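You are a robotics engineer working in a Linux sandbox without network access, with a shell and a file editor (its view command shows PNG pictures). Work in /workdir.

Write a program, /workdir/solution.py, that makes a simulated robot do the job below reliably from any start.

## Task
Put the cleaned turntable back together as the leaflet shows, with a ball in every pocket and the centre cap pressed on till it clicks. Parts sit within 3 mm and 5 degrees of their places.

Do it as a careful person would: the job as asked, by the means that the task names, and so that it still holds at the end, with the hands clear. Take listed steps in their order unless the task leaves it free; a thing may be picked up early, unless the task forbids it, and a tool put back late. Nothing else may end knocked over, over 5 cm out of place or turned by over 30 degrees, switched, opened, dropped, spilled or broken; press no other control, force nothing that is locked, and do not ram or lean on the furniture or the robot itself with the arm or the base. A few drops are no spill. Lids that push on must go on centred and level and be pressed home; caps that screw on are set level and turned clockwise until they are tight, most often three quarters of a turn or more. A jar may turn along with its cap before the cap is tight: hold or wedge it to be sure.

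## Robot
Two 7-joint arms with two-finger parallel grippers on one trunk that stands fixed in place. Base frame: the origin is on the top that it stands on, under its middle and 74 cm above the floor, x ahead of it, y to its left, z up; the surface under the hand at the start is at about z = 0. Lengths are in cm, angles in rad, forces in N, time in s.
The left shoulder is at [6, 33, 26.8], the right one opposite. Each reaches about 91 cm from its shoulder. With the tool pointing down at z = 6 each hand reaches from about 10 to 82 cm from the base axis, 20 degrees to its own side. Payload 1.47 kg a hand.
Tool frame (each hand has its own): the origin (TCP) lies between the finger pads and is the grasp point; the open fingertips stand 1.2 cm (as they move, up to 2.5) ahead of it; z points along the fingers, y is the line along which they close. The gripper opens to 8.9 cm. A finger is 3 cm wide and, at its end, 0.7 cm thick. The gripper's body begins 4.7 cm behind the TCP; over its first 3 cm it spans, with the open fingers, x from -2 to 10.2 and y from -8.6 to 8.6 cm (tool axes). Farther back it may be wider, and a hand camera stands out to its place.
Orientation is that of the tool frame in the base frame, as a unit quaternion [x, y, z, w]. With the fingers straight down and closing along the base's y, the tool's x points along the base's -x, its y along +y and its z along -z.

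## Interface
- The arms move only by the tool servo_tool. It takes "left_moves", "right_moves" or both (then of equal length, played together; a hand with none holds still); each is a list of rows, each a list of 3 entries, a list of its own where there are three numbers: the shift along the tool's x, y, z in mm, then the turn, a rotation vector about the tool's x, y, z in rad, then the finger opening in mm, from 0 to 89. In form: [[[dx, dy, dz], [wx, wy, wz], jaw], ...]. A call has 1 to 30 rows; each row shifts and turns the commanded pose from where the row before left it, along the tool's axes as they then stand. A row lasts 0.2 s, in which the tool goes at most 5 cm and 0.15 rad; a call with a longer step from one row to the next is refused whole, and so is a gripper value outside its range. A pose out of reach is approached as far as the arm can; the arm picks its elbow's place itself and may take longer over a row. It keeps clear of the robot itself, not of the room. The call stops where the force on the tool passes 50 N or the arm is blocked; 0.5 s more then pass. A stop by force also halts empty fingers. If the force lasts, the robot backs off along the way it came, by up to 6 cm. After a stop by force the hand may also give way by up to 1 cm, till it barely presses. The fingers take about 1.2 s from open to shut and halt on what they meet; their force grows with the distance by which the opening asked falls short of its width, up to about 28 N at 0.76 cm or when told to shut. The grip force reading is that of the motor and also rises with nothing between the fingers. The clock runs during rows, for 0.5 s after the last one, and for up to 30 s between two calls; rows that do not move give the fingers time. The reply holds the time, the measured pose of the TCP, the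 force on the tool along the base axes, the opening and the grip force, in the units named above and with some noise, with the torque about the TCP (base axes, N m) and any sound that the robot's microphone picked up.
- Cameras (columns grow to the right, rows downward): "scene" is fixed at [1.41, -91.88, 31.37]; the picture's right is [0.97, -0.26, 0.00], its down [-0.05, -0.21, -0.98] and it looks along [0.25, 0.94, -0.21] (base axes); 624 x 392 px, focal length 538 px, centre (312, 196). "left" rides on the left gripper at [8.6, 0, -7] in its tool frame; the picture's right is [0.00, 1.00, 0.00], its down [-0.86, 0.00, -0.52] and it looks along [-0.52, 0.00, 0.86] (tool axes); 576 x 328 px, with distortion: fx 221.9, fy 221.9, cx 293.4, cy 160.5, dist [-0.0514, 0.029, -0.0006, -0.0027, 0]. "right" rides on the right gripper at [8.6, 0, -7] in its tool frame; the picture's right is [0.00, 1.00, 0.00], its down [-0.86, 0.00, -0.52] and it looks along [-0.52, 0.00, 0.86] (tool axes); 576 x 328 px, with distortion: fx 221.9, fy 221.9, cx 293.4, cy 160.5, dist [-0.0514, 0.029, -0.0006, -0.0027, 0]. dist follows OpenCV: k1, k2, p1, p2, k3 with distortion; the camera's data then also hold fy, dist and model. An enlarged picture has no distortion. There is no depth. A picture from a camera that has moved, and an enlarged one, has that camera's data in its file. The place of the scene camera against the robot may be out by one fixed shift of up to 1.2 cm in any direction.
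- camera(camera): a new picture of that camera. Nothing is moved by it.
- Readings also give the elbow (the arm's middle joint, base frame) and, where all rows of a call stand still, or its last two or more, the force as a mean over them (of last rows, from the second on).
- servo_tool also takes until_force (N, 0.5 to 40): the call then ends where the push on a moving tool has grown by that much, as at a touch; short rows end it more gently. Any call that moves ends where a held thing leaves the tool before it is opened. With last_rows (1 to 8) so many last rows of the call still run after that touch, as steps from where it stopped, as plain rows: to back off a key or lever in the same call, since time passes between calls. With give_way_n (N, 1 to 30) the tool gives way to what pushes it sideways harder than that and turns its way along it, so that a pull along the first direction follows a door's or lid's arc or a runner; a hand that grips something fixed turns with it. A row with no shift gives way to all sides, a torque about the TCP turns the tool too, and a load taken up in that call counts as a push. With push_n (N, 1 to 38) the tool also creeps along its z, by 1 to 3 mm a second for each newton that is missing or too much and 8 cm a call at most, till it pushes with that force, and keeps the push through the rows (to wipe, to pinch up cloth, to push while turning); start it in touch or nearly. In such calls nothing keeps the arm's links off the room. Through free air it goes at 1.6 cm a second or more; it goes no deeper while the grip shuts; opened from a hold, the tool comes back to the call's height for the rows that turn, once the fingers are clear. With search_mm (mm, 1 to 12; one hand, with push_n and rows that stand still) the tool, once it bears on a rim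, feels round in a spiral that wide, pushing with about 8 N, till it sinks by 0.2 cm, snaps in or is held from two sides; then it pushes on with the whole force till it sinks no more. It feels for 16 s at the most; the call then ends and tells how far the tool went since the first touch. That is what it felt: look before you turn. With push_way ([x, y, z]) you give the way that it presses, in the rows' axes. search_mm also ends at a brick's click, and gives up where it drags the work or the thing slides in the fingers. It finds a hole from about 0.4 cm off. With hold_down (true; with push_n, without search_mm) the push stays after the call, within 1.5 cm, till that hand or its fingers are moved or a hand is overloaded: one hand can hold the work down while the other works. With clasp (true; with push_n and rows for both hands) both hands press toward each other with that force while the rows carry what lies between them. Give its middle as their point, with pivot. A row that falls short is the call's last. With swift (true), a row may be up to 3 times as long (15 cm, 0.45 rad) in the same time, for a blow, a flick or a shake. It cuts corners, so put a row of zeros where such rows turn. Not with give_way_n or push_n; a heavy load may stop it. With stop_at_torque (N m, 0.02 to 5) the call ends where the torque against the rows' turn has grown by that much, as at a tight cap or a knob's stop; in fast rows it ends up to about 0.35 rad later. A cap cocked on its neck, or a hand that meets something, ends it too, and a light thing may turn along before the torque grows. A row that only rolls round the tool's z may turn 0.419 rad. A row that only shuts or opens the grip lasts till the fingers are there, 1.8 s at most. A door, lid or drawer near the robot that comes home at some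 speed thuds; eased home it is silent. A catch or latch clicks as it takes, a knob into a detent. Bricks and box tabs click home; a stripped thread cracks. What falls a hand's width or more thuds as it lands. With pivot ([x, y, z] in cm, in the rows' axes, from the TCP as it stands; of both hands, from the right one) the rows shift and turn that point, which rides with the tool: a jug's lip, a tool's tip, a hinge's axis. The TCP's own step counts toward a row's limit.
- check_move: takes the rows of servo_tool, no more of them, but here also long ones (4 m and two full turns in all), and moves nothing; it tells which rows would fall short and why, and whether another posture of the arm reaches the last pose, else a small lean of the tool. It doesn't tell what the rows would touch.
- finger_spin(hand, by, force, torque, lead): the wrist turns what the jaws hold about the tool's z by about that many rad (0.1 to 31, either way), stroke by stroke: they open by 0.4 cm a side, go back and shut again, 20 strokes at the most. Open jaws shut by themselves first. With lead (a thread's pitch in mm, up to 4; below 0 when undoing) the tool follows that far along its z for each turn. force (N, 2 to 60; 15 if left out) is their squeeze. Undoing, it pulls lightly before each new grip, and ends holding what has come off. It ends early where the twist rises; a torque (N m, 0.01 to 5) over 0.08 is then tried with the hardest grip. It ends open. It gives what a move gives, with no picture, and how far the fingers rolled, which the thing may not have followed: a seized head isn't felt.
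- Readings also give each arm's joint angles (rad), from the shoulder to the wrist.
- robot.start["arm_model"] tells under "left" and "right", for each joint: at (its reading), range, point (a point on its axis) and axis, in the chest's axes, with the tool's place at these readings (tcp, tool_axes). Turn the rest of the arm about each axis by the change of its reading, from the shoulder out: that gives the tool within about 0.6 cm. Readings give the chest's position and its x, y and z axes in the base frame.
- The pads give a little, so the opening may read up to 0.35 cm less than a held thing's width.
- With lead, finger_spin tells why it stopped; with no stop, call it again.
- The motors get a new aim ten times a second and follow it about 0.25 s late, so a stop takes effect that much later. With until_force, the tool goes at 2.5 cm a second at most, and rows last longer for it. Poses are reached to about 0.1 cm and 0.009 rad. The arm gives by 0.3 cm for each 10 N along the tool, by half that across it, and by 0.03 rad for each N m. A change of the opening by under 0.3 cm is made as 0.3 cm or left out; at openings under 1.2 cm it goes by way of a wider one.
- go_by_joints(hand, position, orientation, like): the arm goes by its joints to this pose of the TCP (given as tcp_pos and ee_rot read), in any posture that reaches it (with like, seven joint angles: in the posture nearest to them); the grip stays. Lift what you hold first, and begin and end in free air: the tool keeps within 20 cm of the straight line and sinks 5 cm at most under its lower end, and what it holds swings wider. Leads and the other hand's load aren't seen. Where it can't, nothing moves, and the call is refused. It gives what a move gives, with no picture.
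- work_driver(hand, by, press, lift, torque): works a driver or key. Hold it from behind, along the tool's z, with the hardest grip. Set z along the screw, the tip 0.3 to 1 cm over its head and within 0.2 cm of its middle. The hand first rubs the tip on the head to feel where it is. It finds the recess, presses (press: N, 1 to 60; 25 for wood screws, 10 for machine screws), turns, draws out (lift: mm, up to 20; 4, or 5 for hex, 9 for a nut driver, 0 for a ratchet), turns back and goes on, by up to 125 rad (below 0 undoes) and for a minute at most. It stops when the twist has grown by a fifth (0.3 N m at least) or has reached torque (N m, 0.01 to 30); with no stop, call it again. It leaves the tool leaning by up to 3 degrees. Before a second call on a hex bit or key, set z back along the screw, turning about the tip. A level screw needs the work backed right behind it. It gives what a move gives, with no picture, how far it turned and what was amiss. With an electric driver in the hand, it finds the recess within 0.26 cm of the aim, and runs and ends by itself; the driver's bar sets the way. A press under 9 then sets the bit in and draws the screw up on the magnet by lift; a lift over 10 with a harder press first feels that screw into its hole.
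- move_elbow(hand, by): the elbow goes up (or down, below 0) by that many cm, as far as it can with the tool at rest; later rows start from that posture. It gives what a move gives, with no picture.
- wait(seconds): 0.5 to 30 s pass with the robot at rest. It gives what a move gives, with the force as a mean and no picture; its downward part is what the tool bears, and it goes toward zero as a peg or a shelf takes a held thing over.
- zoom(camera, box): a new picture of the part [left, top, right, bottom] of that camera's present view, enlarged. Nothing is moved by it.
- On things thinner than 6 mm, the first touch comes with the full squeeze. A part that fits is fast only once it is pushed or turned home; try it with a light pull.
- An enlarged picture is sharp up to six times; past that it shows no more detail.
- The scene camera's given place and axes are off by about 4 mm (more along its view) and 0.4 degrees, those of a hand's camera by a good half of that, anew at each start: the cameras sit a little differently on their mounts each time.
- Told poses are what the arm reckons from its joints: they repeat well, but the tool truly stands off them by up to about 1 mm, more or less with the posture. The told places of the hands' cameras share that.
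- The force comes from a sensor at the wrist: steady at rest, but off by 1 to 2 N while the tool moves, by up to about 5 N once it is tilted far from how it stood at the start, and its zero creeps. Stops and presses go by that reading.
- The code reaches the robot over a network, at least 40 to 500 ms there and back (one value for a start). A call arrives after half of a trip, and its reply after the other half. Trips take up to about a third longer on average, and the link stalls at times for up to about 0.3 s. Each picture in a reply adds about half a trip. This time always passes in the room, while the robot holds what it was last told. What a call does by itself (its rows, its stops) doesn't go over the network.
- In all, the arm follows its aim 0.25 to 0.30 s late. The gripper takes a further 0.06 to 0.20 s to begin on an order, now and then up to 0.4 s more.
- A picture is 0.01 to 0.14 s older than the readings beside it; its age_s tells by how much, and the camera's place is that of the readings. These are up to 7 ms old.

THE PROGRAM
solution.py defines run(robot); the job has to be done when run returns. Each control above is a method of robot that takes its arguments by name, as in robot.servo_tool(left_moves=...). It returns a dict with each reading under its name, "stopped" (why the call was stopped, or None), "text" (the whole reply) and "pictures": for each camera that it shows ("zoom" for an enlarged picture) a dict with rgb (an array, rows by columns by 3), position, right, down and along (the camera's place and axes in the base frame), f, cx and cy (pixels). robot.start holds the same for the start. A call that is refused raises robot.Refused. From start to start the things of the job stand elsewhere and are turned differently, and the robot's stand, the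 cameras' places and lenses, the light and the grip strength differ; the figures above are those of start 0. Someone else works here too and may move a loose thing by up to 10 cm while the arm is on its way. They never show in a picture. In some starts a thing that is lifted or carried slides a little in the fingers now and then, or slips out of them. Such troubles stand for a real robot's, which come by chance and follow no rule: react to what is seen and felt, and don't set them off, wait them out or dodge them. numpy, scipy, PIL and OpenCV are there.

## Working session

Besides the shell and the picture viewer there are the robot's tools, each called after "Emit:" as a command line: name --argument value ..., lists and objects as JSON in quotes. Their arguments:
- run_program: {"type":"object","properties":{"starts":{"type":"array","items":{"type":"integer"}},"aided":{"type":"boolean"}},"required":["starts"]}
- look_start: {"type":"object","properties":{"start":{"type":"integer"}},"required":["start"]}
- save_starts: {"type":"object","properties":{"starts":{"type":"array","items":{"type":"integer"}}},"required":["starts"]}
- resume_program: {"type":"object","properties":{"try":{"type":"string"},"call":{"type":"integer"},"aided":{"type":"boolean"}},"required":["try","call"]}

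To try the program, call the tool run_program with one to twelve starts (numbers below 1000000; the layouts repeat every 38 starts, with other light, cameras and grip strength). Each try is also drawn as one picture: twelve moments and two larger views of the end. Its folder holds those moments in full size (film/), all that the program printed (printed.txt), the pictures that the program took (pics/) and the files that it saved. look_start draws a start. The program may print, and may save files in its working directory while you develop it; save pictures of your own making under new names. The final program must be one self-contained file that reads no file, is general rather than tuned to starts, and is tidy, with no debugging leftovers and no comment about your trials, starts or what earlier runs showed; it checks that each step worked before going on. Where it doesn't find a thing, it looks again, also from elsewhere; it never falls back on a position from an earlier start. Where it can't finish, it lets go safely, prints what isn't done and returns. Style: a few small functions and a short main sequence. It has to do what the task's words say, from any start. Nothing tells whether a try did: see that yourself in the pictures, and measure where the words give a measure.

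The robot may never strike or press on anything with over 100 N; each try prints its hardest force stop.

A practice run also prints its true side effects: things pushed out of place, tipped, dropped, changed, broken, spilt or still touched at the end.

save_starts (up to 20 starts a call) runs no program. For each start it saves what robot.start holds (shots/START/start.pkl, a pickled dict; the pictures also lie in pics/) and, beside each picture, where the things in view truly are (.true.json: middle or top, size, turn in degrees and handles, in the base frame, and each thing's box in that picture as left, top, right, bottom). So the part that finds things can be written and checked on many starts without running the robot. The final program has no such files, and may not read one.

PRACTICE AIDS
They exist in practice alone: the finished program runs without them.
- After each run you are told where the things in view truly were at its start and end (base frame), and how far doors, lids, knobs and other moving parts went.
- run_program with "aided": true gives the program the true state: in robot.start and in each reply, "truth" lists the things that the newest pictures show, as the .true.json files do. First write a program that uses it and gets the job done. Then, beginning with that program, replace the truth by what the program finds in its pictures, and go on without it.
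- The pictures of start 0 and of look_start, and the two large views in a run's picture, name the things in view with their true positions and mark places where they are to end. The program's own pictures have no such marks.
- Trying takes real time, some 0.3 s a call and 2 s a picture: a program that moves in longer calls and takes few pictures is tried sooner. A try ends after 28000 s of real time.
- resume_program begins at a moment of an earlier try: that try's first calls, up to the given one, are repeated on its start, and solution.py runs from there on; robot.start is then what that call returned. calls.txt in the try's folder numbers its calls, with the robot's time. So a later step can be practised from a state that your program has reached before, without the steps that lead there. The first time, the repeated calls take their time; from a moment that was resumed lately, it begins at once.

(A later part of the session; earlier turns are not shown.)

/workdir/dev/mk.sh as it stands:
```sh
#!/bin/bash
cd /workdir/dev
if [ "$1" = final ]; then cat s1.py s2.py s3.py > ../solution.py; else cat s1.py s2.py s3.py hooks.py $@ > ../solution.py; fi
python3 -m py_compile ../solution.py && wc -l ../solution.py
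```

View /workdir/a.png

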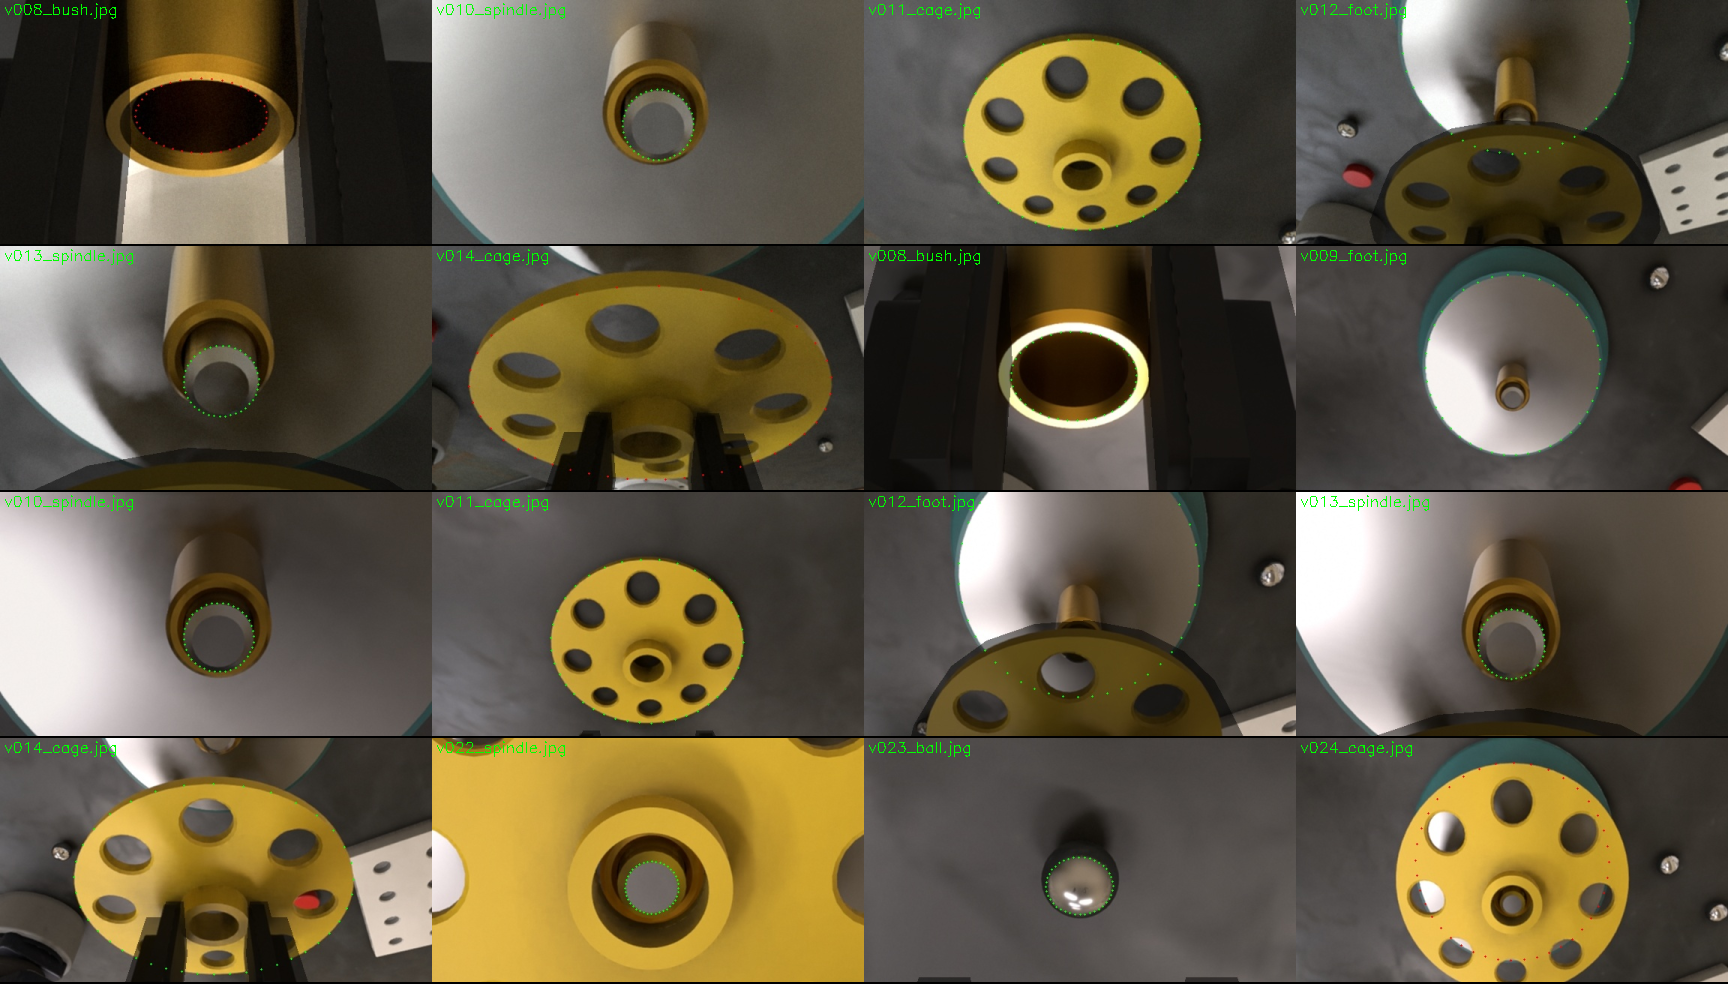

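```bash
cd /workdir/dev && wc -l *.py mk.sh && cat s1.py
```

```text
   82 hooks.py
   45 p1.py
   40 p2.py
   23 quick.py
  274 s1.py
  274 s2.py
  360 s3.py
   18 t1.py
   18 t2.py
   15 t3.py
   35 t4.py
   23 t5.py
   24 x1.py
    4 mk.sh
 1235 total
"""Puts the turntable together: bush, cage, balls, top race, platter and centre cap.

Lengths are in cm in the base frame. Every part is round, so the hand cameras find it by its
rims; a spot is the middle of a part's underside.
"""
import itertools
import warnings
from collections import namedtuple

import cv2
import numpy as np
from scipy import ndimage
from scipy.optimize import least_squares
from scipy.spatial.transform import Rotation

UP = np.array([0.0, 0.0, 1.0])
FLIP = np.diag([1.0, -1.0, -1.0])

# Colours, as weights on the logarithms of red, green and blue.
LIGHT = np.float32([1, 1, 1]) / 3
RED = np.float32([1, -1, 0])
YELLOW = np.float32([0.5, 0.5, -1])

# A rim has more of its colour inside than outside. Its outline lies at the height `far` on the
# side away from the camera and at the height `near` on the side toward it.
Rim = namedtuple("Rim", "radius far near colour")


class Part:
    """grip: width where it is held; tip: fingertip height there; seat: its height when mounted."""

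    def __init__(self, name, radius, height, rims, grip=0.0, tip=0.0, seat=0.0):
        self.name, self.radius, self.height, self.rims = name, radius, height, rims
        self.grip, self.tip, self.seat = grip, tip, seat


FOOT = Part("foot", 7.5, 6.0, [Rim(5.6, 6.0, 6.0, RED + LIGHT / 2)])
BUSH = Part("bush", 0.95, 3.8, [Rim(0.63, 3.68, 3.68, -LIGHT), Rim(0.93, 3.76, 3.76, LIGHT + YELLOW)],
            grip=1.9, tip=2.0, seat=6.0)
CAGE = Part("cage", 5.65, 1.5, [Rim(5.62, 0.35, 0.35, LIGHT), Rim(5.65, 0.35, 0.0, YELLOW)],
            grip=2.8, tip=0.6, seat=6.0)
BALL = Part("ball", 0.8, 1.6, [Rim(0.68, 1.05, 1.05, LIGHT)], grip=1.6, tip=0.45, seat=6.0)
RACE = Part("top race", 5.4, 1.8, [Rim(5.4, 0.3, 0.3, LIGHT), Rim(0.97, 1.72, 1.72, -LIGHT)],
            grip=2.8, tip=0.55, seat=7.6)
PLATTER = Part("platter", 10.0, 3.0, [Rim(10.0, 2.95, 2.95, LIGHT), Rim(1.45, 2.92, 2.92, -LIGHT)],
               grip=1.0, seat=7.9)
CAP = Part("centre cap", 1.4, 1.1, [Rim(1.4, 1.0, 0.0, RED)], grip=2.8, tip=0.5, seat=9.8)
POCKET = Part("pocket", 0.85, 0.4, [Rim(0.85, 0.0, 0.35, -YELLOW)], seat=6.0)
POCKETS, POCKET_CIRCLE = 8, 4.2
SPINDLE_TOP = 10.6


class Trouble(Exception):
    """A step that could not be done."""


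# ---------------------------------------------------------------------------------- geometry

def turned(rotvec):
    return Rotation.from_rotvec(rotvec).as_matrix()


def spokes(count, phase=0.0):
    """Level unit vectors, evenly spread."""
    angle = phase + np.arange(count) * 2 * np.pi / count
    return np.column_stack([np.cos(angle), np.sin(angle), 0 * angle])


def apart(a, b):
    """Level distance between points."""
    return np.linalg.norm((np.asarray(a) - b)[..., :2], axis=-1)


def mesh(low, high, step):
    """A level grid of points; x grows with the row and y with the column."""
    x, y = np.meshgrid(*[np.arange(a, b, step) for a, b in zip(low[:2], high[:2])], indexing="ij")
    return np.dstack([x, y, 0 * x])


def facing(yaw, tilt=0.0, roll=0.0):
    """Fingers down with the camera toward yaw; tilt leans the wrist that way, roll to its side."""
    return Rotation.from_euler("ZYX", [yaw, tilt, roll]).as_matrix() @ FLIP


def tip_reach(width):
    """How far the fingertips stand ahead of the TCP at this opening."""
    return np.sqrt(30.25 - (width / 2 - 0.9) ** 2) - 3


def filled(box, step):
    """Points that fill a box, given as its three ranges."""
    return np.array(list(itertools.product(*[np.linspace(a, b, int(abs(b - a) / step) + 2) for a, b in box])))


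def finger_boxes(width):
    """Boxes round the fingers and their links, in the tool frame."""
    half, tip = width / 2, tip_reach(width)
    return [((-1.5, 1.5), (side * half, side * (half + out)), (tip - back, tip - front))
            for side in (-1, 1) for out, front, back in ((0.7, 0, 1), (1.3, 1, 4), (3, 4, 6), (4.8, 6, 9))]


def hand_points(width):
    """Points that fill the fingers, the gripper's body, the camera and the wrist, in the tool frame."""
    solid = [((-2, 2), (-4.8, 4.8), (-8, -4.7)), ((0, 10.2), (-2, 2), (-10, -6.3)),
             ((-5.5, 5.5), (-5, 5), (-32, -8))]
    return np.vstack([filled(box, 1.2) for box in finger_boxes(width)] + [filled(box, 2.5) for box in solid])


def part_points(part):
    """Points that outline a part, from its spot."""
    return np.vstack([spokes(24) * part.radius * share + UP * height
                      for share in (0.3, 0.65, 1) for height in (0, part.height)])


# ---------------------------------------------------------------------------------- pictures

class View:
    """One picture of a hand camera; fix is the camera's shift and turn on its mount."""

    def __init__(self, picture, fix):
        axes = np.column_stack([picture["right"], picture["down"], picture["along"]])
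        self.origin = picture["position"] + axes @ fix[:3]
        self.axes = axes @ turned(fix[3:])
        self.focal, self.middle = picture["f"], [picture["cx"], picture["cy"]]
        self.lens = picture.get("dist", np.zeros(5))
        self.image = np.log(picture["rgb"].astype(np.float32) + 8)

    def blank(self, points):
        """Leaves out what a body with these corners covers."""
        outline = cv2.convexHull(self.pixels(points).astype(np.int32))
        cv2.fillConvexPoly(self.image, outline, (np.nan,) * 3)

    def pixels(self, points):
        local = (points - self.origin) @ self.axes
        flat = np.clip(local[..., :2] / np.maximum(local[..., 2:], 0.01), -3, 3)
        square = (flat ** 2).sum(-1, keepdims=True)
        k1, k2, p1, p2 = self.lens[:4]
        skew = np.array([p2, p1])
        flat = flat * (1 + k1 * square + k2 * square ** 2 + 2 * (flat @ skew)[..., None]) + square * skew
        return flat * self.focal + self.middle

    def sample(self, image, points, blur=0.0):
        """Values of an image of this view at a 2-d array of points, blurred by so many cm."""
        if blur:
            distance = np.linalg.norm(points.mean((0, 1)) - self.origin)
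            image = cv2.GaussianBlur(image, (0, 0), blur * self.focal / distance)
        where = (self.pixels(points) - 0.5).astype(np.float32)
        return cv2.remap(image, where, None, cv2.INTER_LINEAR, borderValue=(np.nan,) * 4)


def rim_votes(view, grid, rim):
    """For each grid point, how well the picture's edges run round it, and how much of that is seen."""
    step = grid[1, 0, 0] - grid[0, 0, 0]
    plan = view.sample(view.image @ rim.colour, grid + UP * (rim.far + rim.near) / 2, step / 3)
    slope = np.array(np.gradient(plan))
    slope /= np.hypot(*slope) + 0.06
    size = int(rim.radius / step) + 2
    offset = np.mgrid[-size:size + 1, -size:size + 1]
    length = np.hypot(*offset) + 1e-6
    band = np.maximum(0, 1 - abs(length - rim.radius / step))
    band /= band.sum()

    def total(values, kernel):
        return cv2.filter2D(np.nan_to_num(values), -1, kernel, borderType=cv2.BORDER_CONSTANT)

    inward = -sum(total(part, band * way / length) for part, way in zip(slope, offset))
    return inward, total(np.isfinite(slope[0]).astype(np.float32), band)


def glint_votes(view, grid, rim):
    """For each grid point, how far it outshines all that lies round it, and whether that is seen."""
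    step = grid[1, 0, 0] - grid[0, 0, 0]
    plan = view.sample(view.image @ rim.colour, grid + UP * rim.far, 0.25)
    size = int(1.8 / step)
    length = np.hypot(*np.mgrid[-size:size + 1, -size:size + 1]) * step
    seen = ndimage.minimum_filter(np.isfinite(plan), 2 * size + 1)
    plan = np.nan_to_num(plan)
    lead = plan - cv2.dilate(plan, np.uint8((length > 1.2) & (length < 1.8)))
    return ndimage.maximum_filter(np.clip(2 * lead, 0, 1), 3) * seen, seen


def likeness(views, part, grid, vote=rim_votes):
    """For each grid point, how much the views agree that the part stands there (up to 1)."""
    rays = [view.origin - grid for view in views]
    weights = [(ray[..., 2] / np.linalg.norm(ray, axis=-1)) ** 4 for ray in rays]
    scores = []
    for rim in part.rims:
        votes, seen = sum(w * np.array(vote(view, grid, rim)) for view, w in zip(views, weights))
        scores.append(votes / (seen + 0.1))
    return np.min(scores, axis=0)


def trace(view, rim, spot, reach):
    """Points of the sharpest edge within reach of where the rim is expected."""
    way = spokes(120)
    height = np.where(way @ (view.origin - spot) > 0, rim.near, rim.far)
    ring = spot + way * rim.radius + height[:, None] * UP
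    across = np.linspace(-reach, reach, 41)
    profile = view.sample(view.image @ rim.colour, ring[:, None] + way[:, None] * across[:, None], reach / 16)
    seen = np.isfinite(profile).all(1)
    fall = np.maximum(-np.gradient(profile[seen], axis=1), 1e-6)
    weight = fall ** 2 * (abs(across - across[fall.argmax(1), None]) < reach / 4)
    shift = weight @ across / weight.sum(1)
    return ring[seen] + way[seen] * shift[:, None], way[seen], shift


def fit_rim(view, rim, spot):
    """Returns the spot that fits the rim best, the rim's seeming radius and the share that fits."""
    for reach in np.array([4, 2, 1.2]) * (0.06 + rim.radius / 80):
        _, way, shift = trace(view, rim, spot, reach)
        if len(shift) < 25:
            return spot, rim.radius, 0.0
        terms = np.column_stack([way[:, :2], np.ones(len(way))])
        fit = least_squares(lambda x: terms @ x - shift, np.zeros(3), loss="cauchy", f_scale=reach / 8)
        spot, rim = spot + [*fit.x[:2], 0], rim._replace(radius=rim.radius + fit.x[2])
    return spot, rim.radius, np.mean(abs(fit.fun) < reach / 3)


def recognise(view, part, guess, slack):
    """The part's spot within slack of the guess and at its height, or None if it is not there."""
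    span = part.radius + slack + 0.5
    grid = mesh(guess - span, guess + span, min(0.25, part.radius / 6)) + UP * guess[2]
    score = likeness([view], part, grid) * (apart(grid, guess) <= slack)
    rim = part.rims[0]
    spot, radius, share = fit_rim(view, rim, grid[np.unravel_index(score.argmax(), score.shape)])
    right_size = abs(radius - rim.radius) < 0.12 + rim.radius / 20
    return spot if score.max() > 0.25 and share > 0.4 and right_size else None


def mount_error(views, spots):
    """The shift and turn of a camera on its mount that make its views of the foot agree."""
    rim = FOOT.rims[0]
    rays = [(trace(view, rim, spot, 0.15)[0] - view.origin) @ view.axes for view, spot in zip(views, spots)]

    def misfit(x):
        errors = [x[:3] / 0.3, x[3:6] / 0.005]
        for view, local in zip(views, rays):
            origin, ray = view.origin + view.axes @ x[:3], local @ (view.axes @ turned(x[3:6])).T
            hits = origin + ray * (rim.far - origin[2]) / ray[:, 2:]
            errors.append((apart(hits, [*x[6:], 0]) - rim.radius) / 0.1)
        return np.concatenate(errors)

    return least_squares(misfit, [0] * 6 + list(spots[0][:2]), loss="soft_l1", f_scale=0.5).x[:6]


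def bulk(views, grid):
    """How high things may stand on each grid point, as the table is not seen past them."""
    middle = grid[30:110, 40:-40]
    hidden, heights = np.ones(grid.shape[:2], bool), np.zeros(grid.shape[:2])
    tables = []
    for view in views:
        tone = cv2.blur(view.image, (3, 3)) - np.nanmedian(view.sample(view.image, middle), axis=(0, 1))
        light = tone @ LIGHT
        table = (light < 0.45) & (abs(tone - light[..., None]).max(2) < 0.16)
        patches, _ = ndimage.label(ndimage.binary_opening(table, np.ones((5, 5))))
        wide = np.bincount(patches.ravel()) > patches.size / 25
        tables.append(np.float32(wide[patches] & (patches > 0)))
    for level in np.arange(0.5, 27, 1.5):
        for view, table in zip(views, tables):
            hidden &= ~(view.sample(table, grid + UP * level) > 0.9)
        heights[hidden] = level + 1.5
    return heights


def as_wedges(heights, step):
    """Fills each patch of a height map out to a block whose front leans back like a leaflet."""
    wedges = np.zeros_like(heights)
    patches, _ = ndimage.label(heights > 0)
    for number, box in enumerate(ndimage.find_objects(patches), 1):
        patch = patches[box] == number
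        depth = np.maximum.accumulate(patch).cumsum(0) * step
        wedge = np.minimum((depth > 0) * 1.5 + depth * 1.4, np.median(heights[box][patch]))
        wedges[box] = np.maximum(wedges[box], wedge)
    return wedges
```

```bash
cd /workdir/dev && cat s2.py
```

```text
# ---------------------------------------------------------------------------------- arms

def rows_between(start, poses, jaws, step, turn=0.14):
    """Servo rows from the pose `start` through the poses, while the opening goes through jaws."""
    rows, (pos, rot) = [], start
    for (next_pos, next_rot), jaw, next_jaw in zip(poses, jaws, jaws[1:]):
        shift, spin = next_pos - pos, Rotation.from_matrix(rot.T @ next_rot).as_rotvec()
        count = int(max(np.linalg.norm(shift) / step, np.linalg.norm(spin) / turn)) + 1
        for opening in np.linspace(jaw, next_jaw, count + 1)[1:]:
            rows.append([(rot.T @ shift * 10 / count).tolist(), (spin / count).tolist(), float(opening * 10)])
            rot = rot @ turned(spin / count)
        pos = next_pos
    return rows


class Arm:
    """One arm: pos and rot are its commanded pose, tcp and axes the measured one."""

    def __init__(self, robot, side):
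        self.robot, self.side = robot, side
        model = robot.start["arm_model"][side]
        self.base = np.array(model["point"][0]) * [1, 1, 0]
        self.sense = np.sign(model["axis"][0][2])
        self.fix, self.calibrated = np.zeros(6), False
        self.jaw, self.parked = 8.9, False
        self.part, self.offset = None, None  # what it holds, and that part's middle in the tool frame
        self.read(robot.start, trust=1)
        self.first = View(robot.start["pictures"][side], self.fix), self.tcp, self.axes

    def read(self, reply, trust=0.3):
        self.reply = reply
        self.tcp = np.array(reply[f"{self.side}_tcp_pos"])
        self.axes = Rotation.from_quat(reply[f"{self.side}_ee_rot"]).as_matrix()
        self.force = np.array(reply[f"{self.side}_wrist_force"])
        self.width = reply[f"{self.side}_width"]
        if trust == 1:
            self.pos, self.rot = self.tcp, self.axes
        self.pos = self.pos + trust * (self.tcp - self.pos)
        self.rot = self.rot @ turned(trust * Rotation.from_matrix(self.rot.T @ self.axes).as_rotvec())

    def servo(self, rows, **guard):
        return self.robot.servo_tool(**{f"{self.side}_moves": rows}, **guard)

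    def follow(self, poses, jaw=None, step=4.5, turn=0.14):
        """Goes through the poses in free air; tells whether it got there."""
        jaws = np.linspace(self.jaw, self.jaw if jaw is None else jaw, len(poses) + 1)
        rows = rows_between((self.pos, self.rot), poses, jaws, step, turn)
        self.jaw, self.parked = jaws[-1], False
        for first in range(0, len(rows), 30):
            reply = self.servo(rows[first:first + 30])
            if reply["stopped"]:
                break
        self.pos, self.rot = poses[-1]
        there = np.linalg.norm(reply[f"{self.side}_tcp_pos"] - self.pos) < 0.6 and not reply["stopped"]
        self.read(reply, trust=0.3 if there else 1)
        return there

    def shift(self, by, **how):
        return self.follow([(self.pos + by, self.rot)], **how)

    def feel(self, by, force, step=0.4):
        """Goes straight on till it is pushed back with that force; returns the way that is left."""
        length = np.linalg.norm(by)
        rows = rows_between((self.pos, self.rot), [(self.pos + by, self.rot)], [self.jaw] * 2,
                            max(step, length / 29))
        self.read(self.servo(rows, until_force=force), trust=0)
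        gone = (self.tcp - self.pos) @ by / length
        self.pos = self.pos + by * (gone / length if self.reply["stopped"] else 1)
        return length - gone

    def set_jaw(self, opening):
        self.jaw = opening
        self.read(self.servo([[[0, 0, 0], [0, 0, 0], opening * 10]]), trust=0)

    def can_follow(self, poses):
        rows = rows_between((self.pos, self.rot), poses, [self.jaw] * (len(poses) + 1), np.inf, np.inf)
        try:
            return "short" not in self.robot.check_move(**{f"{self.side}_moves": rows})["text"]
        except self.robot.Refused:
            return False

    def bearing(self, pos):
        return np.arctan2(pos[1] - self.base[1], pos[0] - self.base[0])

    def polar(self, pos, rot):
        """A pose as bearing and distance from the arm's base, height, twist, tilt and roll."""
        yaw, tilt, roll = Rotation.from_matrix(rot @ FLIP).as_euler("ZYX")
        twist = (yaw - self.bearing(pos) + np.pi) % (2 * np.pi) - np.pi
        return np.array([self.bearing(pos), apart(pos, self.base), pos[2], twist, tilt, roll])

    def pose(self, bearing, distance, height, twist, tilt=0.0, roll=0.0):
        return self.base + spokes(1, bearing)[0] * distance + UP * height, facing(bearing + twist, tilt, roll)

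    def strain(self, pos, rot):
        """A cost that grows as the wrist comes too near, goes too far or twists toward its stop."""
        out = apart(pos - 27 * rot[:, 2], self.base)
        return max(0, 26 - out) / 3 + max(0, out - 58) / 4 + (self.polar(pos, rot)[3] / 2.6) ** 4

    def settle_posture(self, pos, rot):
        """Goes by the joints to a pose high over the table, with the elbow straight up."""
        bearing, _, _, twist, _, _ = self.polar(pos, rot)
        like = [float(self.sense * bearing), -0.5, 0, 2.1, 0, 1.5, float(-self.sense * twist)]
        self.read(self.robot.go_by_joints(hand=self.side, position=pos.tolist(), like=like,
                                          orientation=Rotation.from_matrix(rot).as_quat().tolist()), trust=1)

    def holds(self):
        return self.part is not None and abs(self.width - self.part.grip + 0.1) < 0.4

    def load_spot(self):
        return self.tcp + self.axes @ self.offset - UP * self.part.height / 2

    def note_load(self, part, spot):
        self.part, self.offset = part, (spot + UP * part.height / 2 - self.tcp) @ self.axes

    def carrying_to(self, spot, rot):
        """The pose that brings the held part to the spot."""
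        return spot + UP * self.part.height / 2 - rot @ self.offset, rot

    def outline(self):
        """Points of the hand and of what it holds, in the tool frame."""
        load = [(self.load_spot() + part_points(self.part) - self.tcp) @ self.axes] if self.part else []
        return np.vstack([hand_points(max(self.width, self.jaw))] + load)

    def look(self, at=None, radius=0.0):
        """A picture, enlarged round a point if one is given, with the fingers left out."""
        if at is None:
            picture = self.robot.camera(camera=self.side)["pictures"][self.side]
        else:
            first, pos, rot = self.first
            pixels = first.pixels(pos + (at + spokes(16) * radius - self.tcp) @ self.axes @ rot.T)
            size = first.image.shape[1::-1]
            low = np.clip(pixels.min(0), 0, np.subtract(size, 40))
            high = np.clip(pixels.max(0), low + 40, size)
            picture = self.robot.zoom(camera=self.side, box=[int(v) for v in (*low, *high)])["pictures"]["zoom"]
        view = View(picture, self.fix)
        for box in finger_boxes(self.width):
            view.blank(self.tcp + filled(box, np.inf) @ self.axes.T)
        return view

    def locate(self, part, guess, slack):
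        """Looks closely for a part that is not in this hand; returns its spot or None."""
        view = self.look(guess + UP * part.rims[0].far, part.radius + slack + 0.5)
        if self.part:
            view.blank(self.load_spot() + part_points(self.part) * [1.05, 1.05, 1])
        return recognise(view, part, guess, slack)


# ---------------------------------------------------------------------------------- the table

class Bench:
    """What stands where, and how the arms get about between it."""
    LOW, HIGH, STEP = np.array([-10.0, -85.0]), np.array([80.0, 85.0]), 0.5

    def __init__(self, robot):
        self.arms = [Arm(robot, side) for side in ("left", "right")]
        self.grid = mesh(self.LOW, self.HIGH, self.STEP)
        self.clutter = np.zeros(self.grid.shape[:2])
        self.axis = None  # the foot's spot
        self.mounted = [FOOT]
        self.loose = []  # (part, spot), the likeliest first
        self.misses = []  # (part, spot) where a close look did not find it
        self.surveys = 0

    def top(self):
        """The part that shows best where the turntable stands, and its spot."""
        part = [part for part in self.mounted if part.radius > 5][-1]
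        return part, self.axis + UP * part.seat

    def survey(self):
        """Looks over the whole table, from other places each time, and notes what is where."""
        views, shift = [], [0, -7, 5, -3][self.surveys % 4]
        self.surveys += 1
        for arm in self.arms:
            self.make_way(arm)
            side = np.sign(arm.base[1])
            for y, yaw in ((45, -1), (45, 1), (12, 1), (12, -1)):
                pos = np.array([36 + shift, side * (y + abs(shift)), 35])
                self.travel(arm, pos, facing(side * yaw * np.pi / 2), jaw=8.9)
                views.append(arm.look())
        self.note(views)

    def note(self, views):
        grid = mesh(self.LOW, self.HIGH, self.STEP / 2)
        part = [part for part in self.mounted if part.radius > 5][-1]
        score = likeness(views, part, grid + UP * part.seat)
        if score.max() < 0.36:
            return
        self.axis = grid[np.unravel_index(score.argmax(), score.shape)]
        free = (apart(grid, self.axis) > 7.5) & (apart(grid, [0, 0, 0]) > 6) & (grid[..., 0] > -2)
        for arm in self.arms:
            free &= apart(grid, arm.base) > 7
        self.loose = []
        self.note_parts(views, (CAGE, PLATTER, RACE), grid, free)
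        heights = bulk(views, self.grid) * ndimage.binary_erosion(free[::2, ::2], iterations=5, border_value=1)
        heights *= ndimage.binary_opening(heights > 0, np.ones((7, 7)))
        self.clutter = as_wedges(heights, self.STEP)
        free &= np.kron(ndimage.maximum_filter(self.clutter, 3), np.ones((2, 2))) == 0
        self.note_parts(views, (CAP, BUSH, BALL), grid, free)

    def note_parts(self, views, parts, grid, free):
        for part in parts:
            count = (POCKETS if part is BALL else 1) - self.mounted.count(part)
            score = likeness(views, part, grid, glint_votes if part is BALL else rim_votes) if count else None
            for missed, spot in self.misses if count else []:
                score[(apart(grid, spot) < 1.5) & (missed is part)] *= 0.6
            for _ in range(count):
                best = np.unravel_index((score * free).argmax(), free.shape)
                if score[best] > 0.2:
                    self.loose.append((part, grid[best]))
                    free &= apart(grid, grid[best]) > part.radius + 0.7

    def find(self, part):
        """Where such a part lies; looks again if none is known."""
        for _ in range(3):
            for kind, spot in self.loose:
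                if kind is part:
                    return spot
            self.survey()
        raise Trouble(f"no {part.name} is to be seen on the table")

    def forget(self, spot):
        self.loose = [(part, other) for part, other in self.loose if other is not spot]

    def heights(self, but=None):
        """A map of how high things stand, without the loose part at the spot `but`."""
        heights = np.where(self.clutter > 0, self.clutter, -9.0)
        discs = [(spot, part.radius, part.height) for part, spot in self.loose if spot is not but]
        if self.axis is not None:
            discs += [(self.axis, part.radius, part.seat + part.height) for part in self.mounted[1:]]
            discs += [(self.axis, 7.5, 2.0), (self.axis, 6.0, FOOT.height), (self.axis, 0.6, SPINDLE_TOP)]
        for spot, radius, height in discs:
            heights[(apart(self.grid, spot) < radius + 0.2) & (heights < height)] = height
        return heights

    def gauge(self, margin, but=None):
        """A function that tells by how much points must rise to clear all things by the margin."""
        size = 2 * round(margin / self.STEP) + 1
        heights = cv2.dilate(self.heights(but), cv2.getStructuringElement(cv2.MORPH_ELLIPSE, (size, size)))

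        def rise(points):
            cells = np.clip(np.rint((points[:, :2] - self.LOW) / self.STEP), 0, np.subtract(heights.shape, 1))
            return (heights[tuple(cells.astype(int).T)] + margin - points[:, 2]).max()

        return rise

    def crowding(self, but=None):
        """A function that gives a cost for how near points come to things."""
        gauges = [(self.gauge(margin, but), weight) for margin, weight in ((0, 8), (0.5, 4), (1, 2), (2.5, 1))]
        return lambda points: sum(weight * np.tanh(max(0, rise(points))) for rise, weight in gauges)

    def route(self, arm, start, end, outline):
        """Poses that lead up, round the arm's base just high enough to clear all things, and down."""
        way = np.linspace(arm.polar(*start), arm.polar(*end), 25)
        rise, height = self.gauge(2.0), max(start[0][2], end[0][2])
        way[:, 2] = height
        poses = [arm.pose(*stage) for stage in way]
        lift = max(0, *(rise(pos + outline @ rot.T) for pos, rot in poses))
        return [(pos + UP * lift, rot) for pos, rot in poses[::4]] + [end]

    def travel(self, arm, pos, rot, **how):
        return arm.follow(self.route(arm, (arm.pos, arm.rot), (pos, rot), arm.outline()), **how)

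    def make_way(self, busy=None):
        """Parks the other arm, or both."""
        for arm in self.arms:
            if arm is not busy and not arm.parked:
                self.travel(arm, *parking(arm))
                arm.parked = True


def parking(arm):
    return arm.pose(np.sign(arm.base[1]) * 0.7, 32, 34, 0.0)
```

```bash
cd /workdir/dev && cat s3.py
```

```text
# ---------------------------------------------------------------------------------- getting ready

def get_ready(bench):
    """Brings both arms into a roomy posture, finds the parts and calibrates the hand cameras."""
    for arm in bench.arms:
        arm.shift(UP * (36 - arm.pos[2]))
    for arm in sorted(bench.arms, key=lambda arm: -arm.pos[1] * np.sign(arm.base[1])):
        arm.settle_posture(*parking(arm))
        arm.parked = True
    while bench.axis is None:
        if bench.surveys == 3:
            raise Trouble("the foot is not to be seen")
        bench.survey()
    for arm in bench.arms[::-1]:
        calibrate(bench, arm)


def calibrate(bench, arm):
    """Finds how the camera sits on the hand from views of the bare foot."""
    bench.make_way(arm)
    views, spots = [], []
    for height, twist, aside in ((25, -1.3, 0), (16, -1.3, 4), (16, 0, 0), (16, 1.3, -4), (25, 1.3, 0)):
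        rot = facing(arm.bearing(bench.axis) + twist)
        bench.travel(arm, bench.axis + UP * height + rot[:, 1] * aside, rot)
        view = arm.look(bench.axis + UP * FOOT.height, 7.5)
        spot = recognise(view, FOOT, bench.axis, 1.5)
        if spot is not None:
            views.append(view)
            spots.append(spot)
    if len(views) < 4:
        raise Trouble("the foot is not clearly seen from close by")
    arm.fix = mount_error(views, spots)


# ---------------------------------------------------------------------------------- taking and leaving

def grip_point(part, spot, rot):
    """Where the TCP goes to take a part. A tilted hand takes it near the pads' lower corner."""
    lean = rot[2, 0]
    tip = spot + UP * (part.tip + abs(lean) / 4) + rot[:, 0] * np.clip(lean * 4.5, -0.9, 0.9)
    return tip - rot[:, 2] * tip_reach(part.grip)


def hover_over(bench, part, spot):
    """Brings the best placed hand over the part, turned to keep clear of all else; returns its arm."""
    crowding, hand = bench.crowding(but=spot), hand_points(part.grip + 1.4)
    ways = []
    for arm, twist, tilt in itertools.product(bench.arms, np.linspace(-2.6, 2.6, 21), (0, 0.2, -0.2, 0.4, -0.4)):
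        rot = facing(arm.bearing(spot) + twist, tilt)
        pos = grip_point(part, spot, rot)
        cost = crowding(pos + hand @ rot.T) + arm.strain(pos, rot) + 6 * abs(tilt) + 0.3 * arm.parked
        ways.append((cost, arm, pos, rot))
    for _, arm, pos, rot in sorted(ways, key=lambda way: way[0])[:80]:
        bench.make_way(arm)
        path = bench.route(arm, (arm.pos, arm.rot), (pos + UP * 6, rot), arm.outline())
        if arm.can_follow(path + [(pos, rot)]) and arm.follow(path, jaw=part.grip + 1.4):
            return arm
    raise Trouble(f"the {part.name} is out of reach")


def look_closely(bench, arm, part, spot):
    """The exact spot of a loose part that the hand is over."""
    seen = arm.locate(part, spot, 1.5)
    if seen is None:
        bench.misses.append((part, spot))
        raise Trouble(f"the {part.name} is not where it was seen")
    return seen


def check_hold(arm):
    if not arm.holds():
        raise Trouble(f"the {arm.part.name} is not in the fingers")


def pick(bench, part):
    """Takes a part off the table from above; returns the arm that holds it."""
    spot = bench.find(part)
    arm = hover_over(bench, part, spot)
    seen = look_closely(bench, arm, part, spot)
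    arm.follow([(grip_point(part, seen, arm.rot) + UP * (part.height - part.tip + 0.8), arm.rot)])
    if arm.feel(grip_point(part, seen, arm.rot) - arm.pos, 5) > 0.3:
        raise Trouble(f"the fingers met something on their way round the {part.name}")
    arm.set_jaw(0)
    arm.note_load(part, seen)
    arm.offset[1] = 0
    check_hold(arm)
    bench.forget(spot)
    arm.shift(UP * 2.5, step=1)
    check_hold(arm)
    return arm


def carry(bench, arm, spot, rot, **how):
    """Takes the held part to a spot in free air."""
    there = bench.travel(arm, *arm.carrying_to(spot, rot), step=3, **how)
    check_hold(arm)
    if not there:
        raise Trouble(f"the arm did not get there with the {arm.part.name}")


def swung(arm, spot):
    """The hand's orientation when the arm swings round its base to the spot."""
    return turned(UP * (arm.bearing(spot) - arm.bearing(arm.pos))) @ arm.rot


def release(arm):
    arm.set_jaw(arm.part.grip + 0.9)
    arm.part = None
    arm.shift(UP * 1.5, step=0.8)


def set_down(bench, arm):
    """Stands the held part on the nearest free patch of table, well away from the turntable."""
    part, grid = arm.part, bench.grid
    room = ndimage.distance_transform_edt(bench.heights() < 0) * bench.STEP - part.radius
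    handy = (abs(apart(grid, arm.base) - 42) < 14) & (apart(grid, bench.axis) > 20) & (grid[..., 0] > 14)
    worth = np.minimum(room, 6) - apart(grid, arm.pos) / 15 - 99 * ~handy
    spot = grid[np.unravel_index(worth.argmax(), worth.shape)]
    carry(bench, arm, spot + UP * 1.2, swung(arm, spot))
    arm.feel(-UP * 1.2, 4)
    release(arm)
    bench.loose.insert(0, (part, spot))


# ---------------------------------------------------------------------------------- on the foot

def viewpoint(bench, rot, height):
    """Where the TCP stands for its camera to look down on the turntable."""
    return bench.axis + UP * height - rot[:, 0] * [4, 4, 0]


def find_axis(bench, arm):
    """Measures anew where the turntable stands."""
    spot = arm.locate(*bench.top(), 1.2)
    if spot is None:
        raise Trouble("the turntable is not where it was seen")
    bench.axis = spot * [1, 1, 0]


def measure_load(arm, watcher):
    """Measures how the held part sits in the fingers."""
    part, guess = arm.part, arm.load_spot()
    seen = recognise(watcher.look(guess + UP * part.rims[0].far, part.radius + 1), part, guess, 0.9)
    if seen is None:
        raise Trouble(f"the {part.name} is not seen in the fingers")
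    arm.note_load(part, seen)


def slide_down(arm, axis, entry, goal, force=8):
    """Lowers the held part along the axis from the height entry to goal; returns the way left."""
    arm.follow([arm.carrying_to(axis + UP * (entry + 0.5), arm.rot)], step=1)
    rest = arm.force
    left = arm.feel(UP * (goal - 0.1 - arm.load_spot()[2]), force)
    for _ in range(4):
        if left < 0.3 or not arm.holds():
            break
        arm.shift((arm.force - rest) * [0.02, 0.02, 0] + UP * 0.15)
        left = arm.feel(UP * (goal - 0.1 - arm.load_spot()[2]), force)
    return left


def put_on(bench, part, entry, goal):
    """Fetches a part and slides it down the spindle, from the height entry to goal."""
    arm = pick(bench, part)
    rot = swung(arm, bench.axis)
    for _ in range(3):
        carry(bench, arm, viewpoint(bench, rot, max(entry, SPINDLE_TOP) + 2), rot)
        find_axis(bench, arm)
        measure_load(arm, arm)
        arm.follow([arm.carrying_to(bench.axis + UP * arm.load_spot()[2], rot)], step=2)
        left = slide_down(arm, bench.axis, entry, goal)
        check_hold(arm)
        if left < 0.3:
            return release(arm)
        arm.shift(UP * (entry + 2 - arm.load_spot()[2]), step=1)
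    raise Trouble(f"the {part.name} does not go on")


def inspect(bench):
    """Brings an empty hand's camera over the turntable; returns its arm."""
    arm = min(bench.arms, key=lambda arm: (arm.parked, abs(apart(arm.base, bench.axis) - 42)))
    bench.make_way(arm)
    twist = np.clip(arm.polar(arm.pos, arm.rot)[3], -2.2, 2.2)
    rot = facing(arm.bearing(bench.axis) + (twist if apart(arm.base, bench.axis) > 30 else np.copysign(2, twist)))
    bench.travel(arm, viewpoint(bench, rot, 19), rot, jaw=7)
    return arm


def is_seated(bench, part):
    spot = inspect(bench).locate(part, bench.axis + UP * part.seat, 1.0)
    return spot is not None and apart(spot, bench.axis) < 0.3


def empty_pockets(bench, arm):
    """The spots of the cage's pockets that have no ball."""
    find_axis(bench, arm)
    middle = bench.axis + UP * CAGE.seat
    view = arm.look(middle, 6)
    way = spokes(160)
    yellow = view.sample(view.image @ YELLOW, (middle + way * POCKET_CIRCLE + UP * 0.3)[None])[0]
    wave = (way[:, 0] + 1j * way[:, 1]) ** POCKETS
    phase = np.angle(np.nansum((np.nanmean(yellow) - yellow) * wave)) / POCKETS
    return [spot for spot in middle + spokes(POCKETS, phase) * POCKET_CIRCLE if not has_ball(view, spot)]


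def has_ball(view, spot):
    return any(apart(spot, other) < 1.5 for other in FILLED)


FILLED = []


def put_ball(bench):
    """Fetches a ball and lets it down into an empty pocket."""
    arm = pick(bench, BALL)
    rot = facing(arm.bearing(bench.axis) + np.clip(arm.polar(arm.pos, arm.rot)[3], -2.2, 2.2))
    carry(bench, arm, viewpoint(bench, rot, 15), rot)
    ways = []
    for spot, flip, tilt in itertools.product(empty_pockets(bench, arm), (0, np.pi), (0, 0.2)):
        pos, rot = arm.carrying_to(spot, facing(np.arctan2(*(spot - bench.axis)[1::-1]) + flip, tilt))
        twist = abs(arm.polar(pos, rot)[3] - arm.polar(arm.pos, arm.rot)[3])
        ways.append((arm.strain(pos, rot) + twist / 4 + 5 * tilt, spot, rot))
    if not ways:
        return set_down(bench, arm)
    _, spot, rot = min(ways, key=lambda way: way[0])
    carry(bench, arm, spot + UP * 5, rot)
    arm.follow([arm.carrying_to(spot + UP * 1.8, rot)], step=2)
    left = arm.feel(UP * -1.65, 4)
    check_hold(arm)
    if left > 0.4:
        raise Trouble("the ball does not go into its pocket")
    release(arm)
    FILLED.append(spot)


def count_balls(bench):
    count = POCKETS - len(empty_pockets(bench, inspect(bench)))
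    bench.mounted = [FOOT, BUSH, CAGE] + [BALL] * count
    return count


# ---------------------------------------------------------------------------------- the platter

def rim_grip(spot, heading, side, tipped, dip, width, depth):
    """The pose with the lower finger that far under the rim of the platter, tipped on its hub."""
    ahead = spokes(1, heading)[0]
    rot = facing(heading - side * np.pi / 2, 0, side * (np.pi / 2 - dip))
    rim = spot + ahead * (3.5 - 13.5 * np.cos(tipped) + 2 * np.sin(tipped))
    rim = rim + UP * (13.5 * np.sin(tipped) + 2 * np.cos(tipped) - 0.1)
    normal = ahead * np.sin(dip) + UP * np.cos(dip)
    return rim + rot[:, 2] * (depth - tip_reach(width)) + normal * width / 2, rot


def rim_poses(spot, heading, side):
    """Over the rim, before it, under it, with the rim raised, and with the platter lifted level."""
    under, rot = rim_grip(spot, heading, side, 0, 0.385, 8.9, 2.1)
    before = under - spokes(1, heading)[0] * 3
    raised = rim_grip(spot, heading, side, 0.26, 0.26, 1.6, 3.5)
    level = rim_grip(spot + UP * 6.5, heading, side, 0, 0, 1.0, 3.5)
    return [(before + UP * 5, rot), (before, rot), (under, rot), raised, level]


def plan_platter(bench, spot):
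    """An arm, a way to come at the rim and a heading over the foot that it can get through."""
    crowding, hand = bench.crowding(but=spot), hand_points(8.9)
    ways = []
    for arm, side, heading in itertools.product(bench.arms, (1, -1), np.arange(24) * np.pi / 12):
        poses = rim_poses(spot, heading, side)
        cost = sum(crowding(pos + hand @ rot.T) for pos, rot in poses[1:3]) + arm.strain(*poses[2])
        for last in np.arange(12) * np.pi / 6:
            end = rim_grip(bench.axis + UP * 12.5, last, side, 0, 0, 1.0, 3.5)
            turn = abs(arm.polar(*end)[3] - arm.polar(*poses[2])[3])
            ways.append((cost + arm.strain(*end) + turn / 3, arm, heading, side, poses, end))
    for _, arm, heading, side, poses, end in sorted(ways, key=lambda way: way[0])[:120]:
        bench.make_way(arm)
        path = bench.route(arm, (arm.pos, arm.rot), poses[0], hand) + poses[1:]
        if arm.can_follow(path + bench.route(arm, poses[-1], end, hand) + [(end[0] - UP * 4.6, end[1])]):
            return arm, heading, side, end[1]
    raise Trouble("the platter's rim is out of reach")


def pick_platter(bench):
    """Slides a finger under the platter's rim and pinches it; returns the arm and its last orientation."""
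    spot = bench.find(PLATTER)
    arm = min(bench.arms, key=lambda arm: abs(apart(arm.base, spot) - 30))
    bench.make_way(arm)
    rot = facing(arm.bearing(spot) + np.copysign(1.5, arm.base[1]))
    bench.travel(arm, spot + UP * 22 + rot[:, 0] * 2, rot, jaw=8.9)
    seen = look_closely(bench, arm, PLATTER, spot)
    arm, heading, side, last = plan_platter(bench, spot)
    over, before, under, raised, level = rim_poses(seen, heading, side)
    bench.travel(arm, *over, jaw=8.9)
    for pos, _ in (before, under):
        if arm.feel(pos - arm.pos, 6) > 0.4:
            raise Trouble("the finger met something on its way under the platter")
    arm.follow([raised], jaw=1.6, step=0.3, turn=0.01)
    arm.set_jaw(0)
    arm.part = PLATTER
    arm.offset = np.array([0, 0, 6.5 + tip_reach(1.0)]) - (UP @ level[1])
    check_hold(arm)
    bench.forget(spot)
    arm.follow([level], step=0.6, turn=0.04)
    check_hold(arm)
    return arm, last


def put_platter(bench):
    """One hand brings the platter by its rim while the other watches from above."""
    arm, rot = pick_platter(bench)
    watcher = next(other for other in bench.arms if other is not arm)
    view = facing(watcher.bearing(bench.axis) + np.copysign(2.3, -watcher.base[1]))
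    bench.travel(watcher, bench.axis + UP * 29 - view[:, 0] * 1, view, jaw=8.9)
    find_axis(bench, watcher)
    for _ in range(3):
        carry(bench, arm, bench.axis + UP * 12.5, rot, turn=0.08)
        measure_load(arm, watcher)
        left = slide_down(arm, bench.axis, RACE.seat + RACE.height, PLATTER.seat)
        check_hold(arm)
        if left < 0.3:
            arm.set_jaw(3)
            arm.part = None
            arm.shift(-arm.rot[:, 2] * 6, step=1.5)
            return
    raise Trouble("the platter does not go on")


def press_cap(bench):
    arm = inspect(bench)
    find_axis(bench, arm)
    arm.follow([(bench.axis + UP * 15.5, arm.rot)], jaw=0)
    arm.set_jaw(0)
    arm.feel(-UP * 3.5, 40, step=0.12)
    arm.shift(UP * 4)


def run(robot):
    warnings.simplefilter("ignore", RuntimeWarning)
    bench = Bench(robot)
    get_ready(bench)
    for part, entry in ((BUSH, SPINDLE_TOP), (CAGE, 9.8)):
        put_on(bench, part, entry, part.seat)
        print(part.name, is_seated(bench, part))
        bench.mounted.append(part)
    for _ in range(8):
        put_ball(bench)
        count_balls(bench)
    put_on(bench, RACE, 9.8, RACE.seat)
    print(is_seated(bench, RACE))
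    bench.mounted.append(RACE)
    if apart(bench.find(CAP), bench.axis) < 16.5:
        set_down(bench, pick(bench, CAP))
    put_platter(bench)
    bench.mounted.append(PLATTER)
    print(is_seated(bench, PLATTER))
    put_on(bench, CAP, 10.9, 10.5)
    press_cap(bench)
    print(is_seated(bench, CAP))
    bench.make_way()
```

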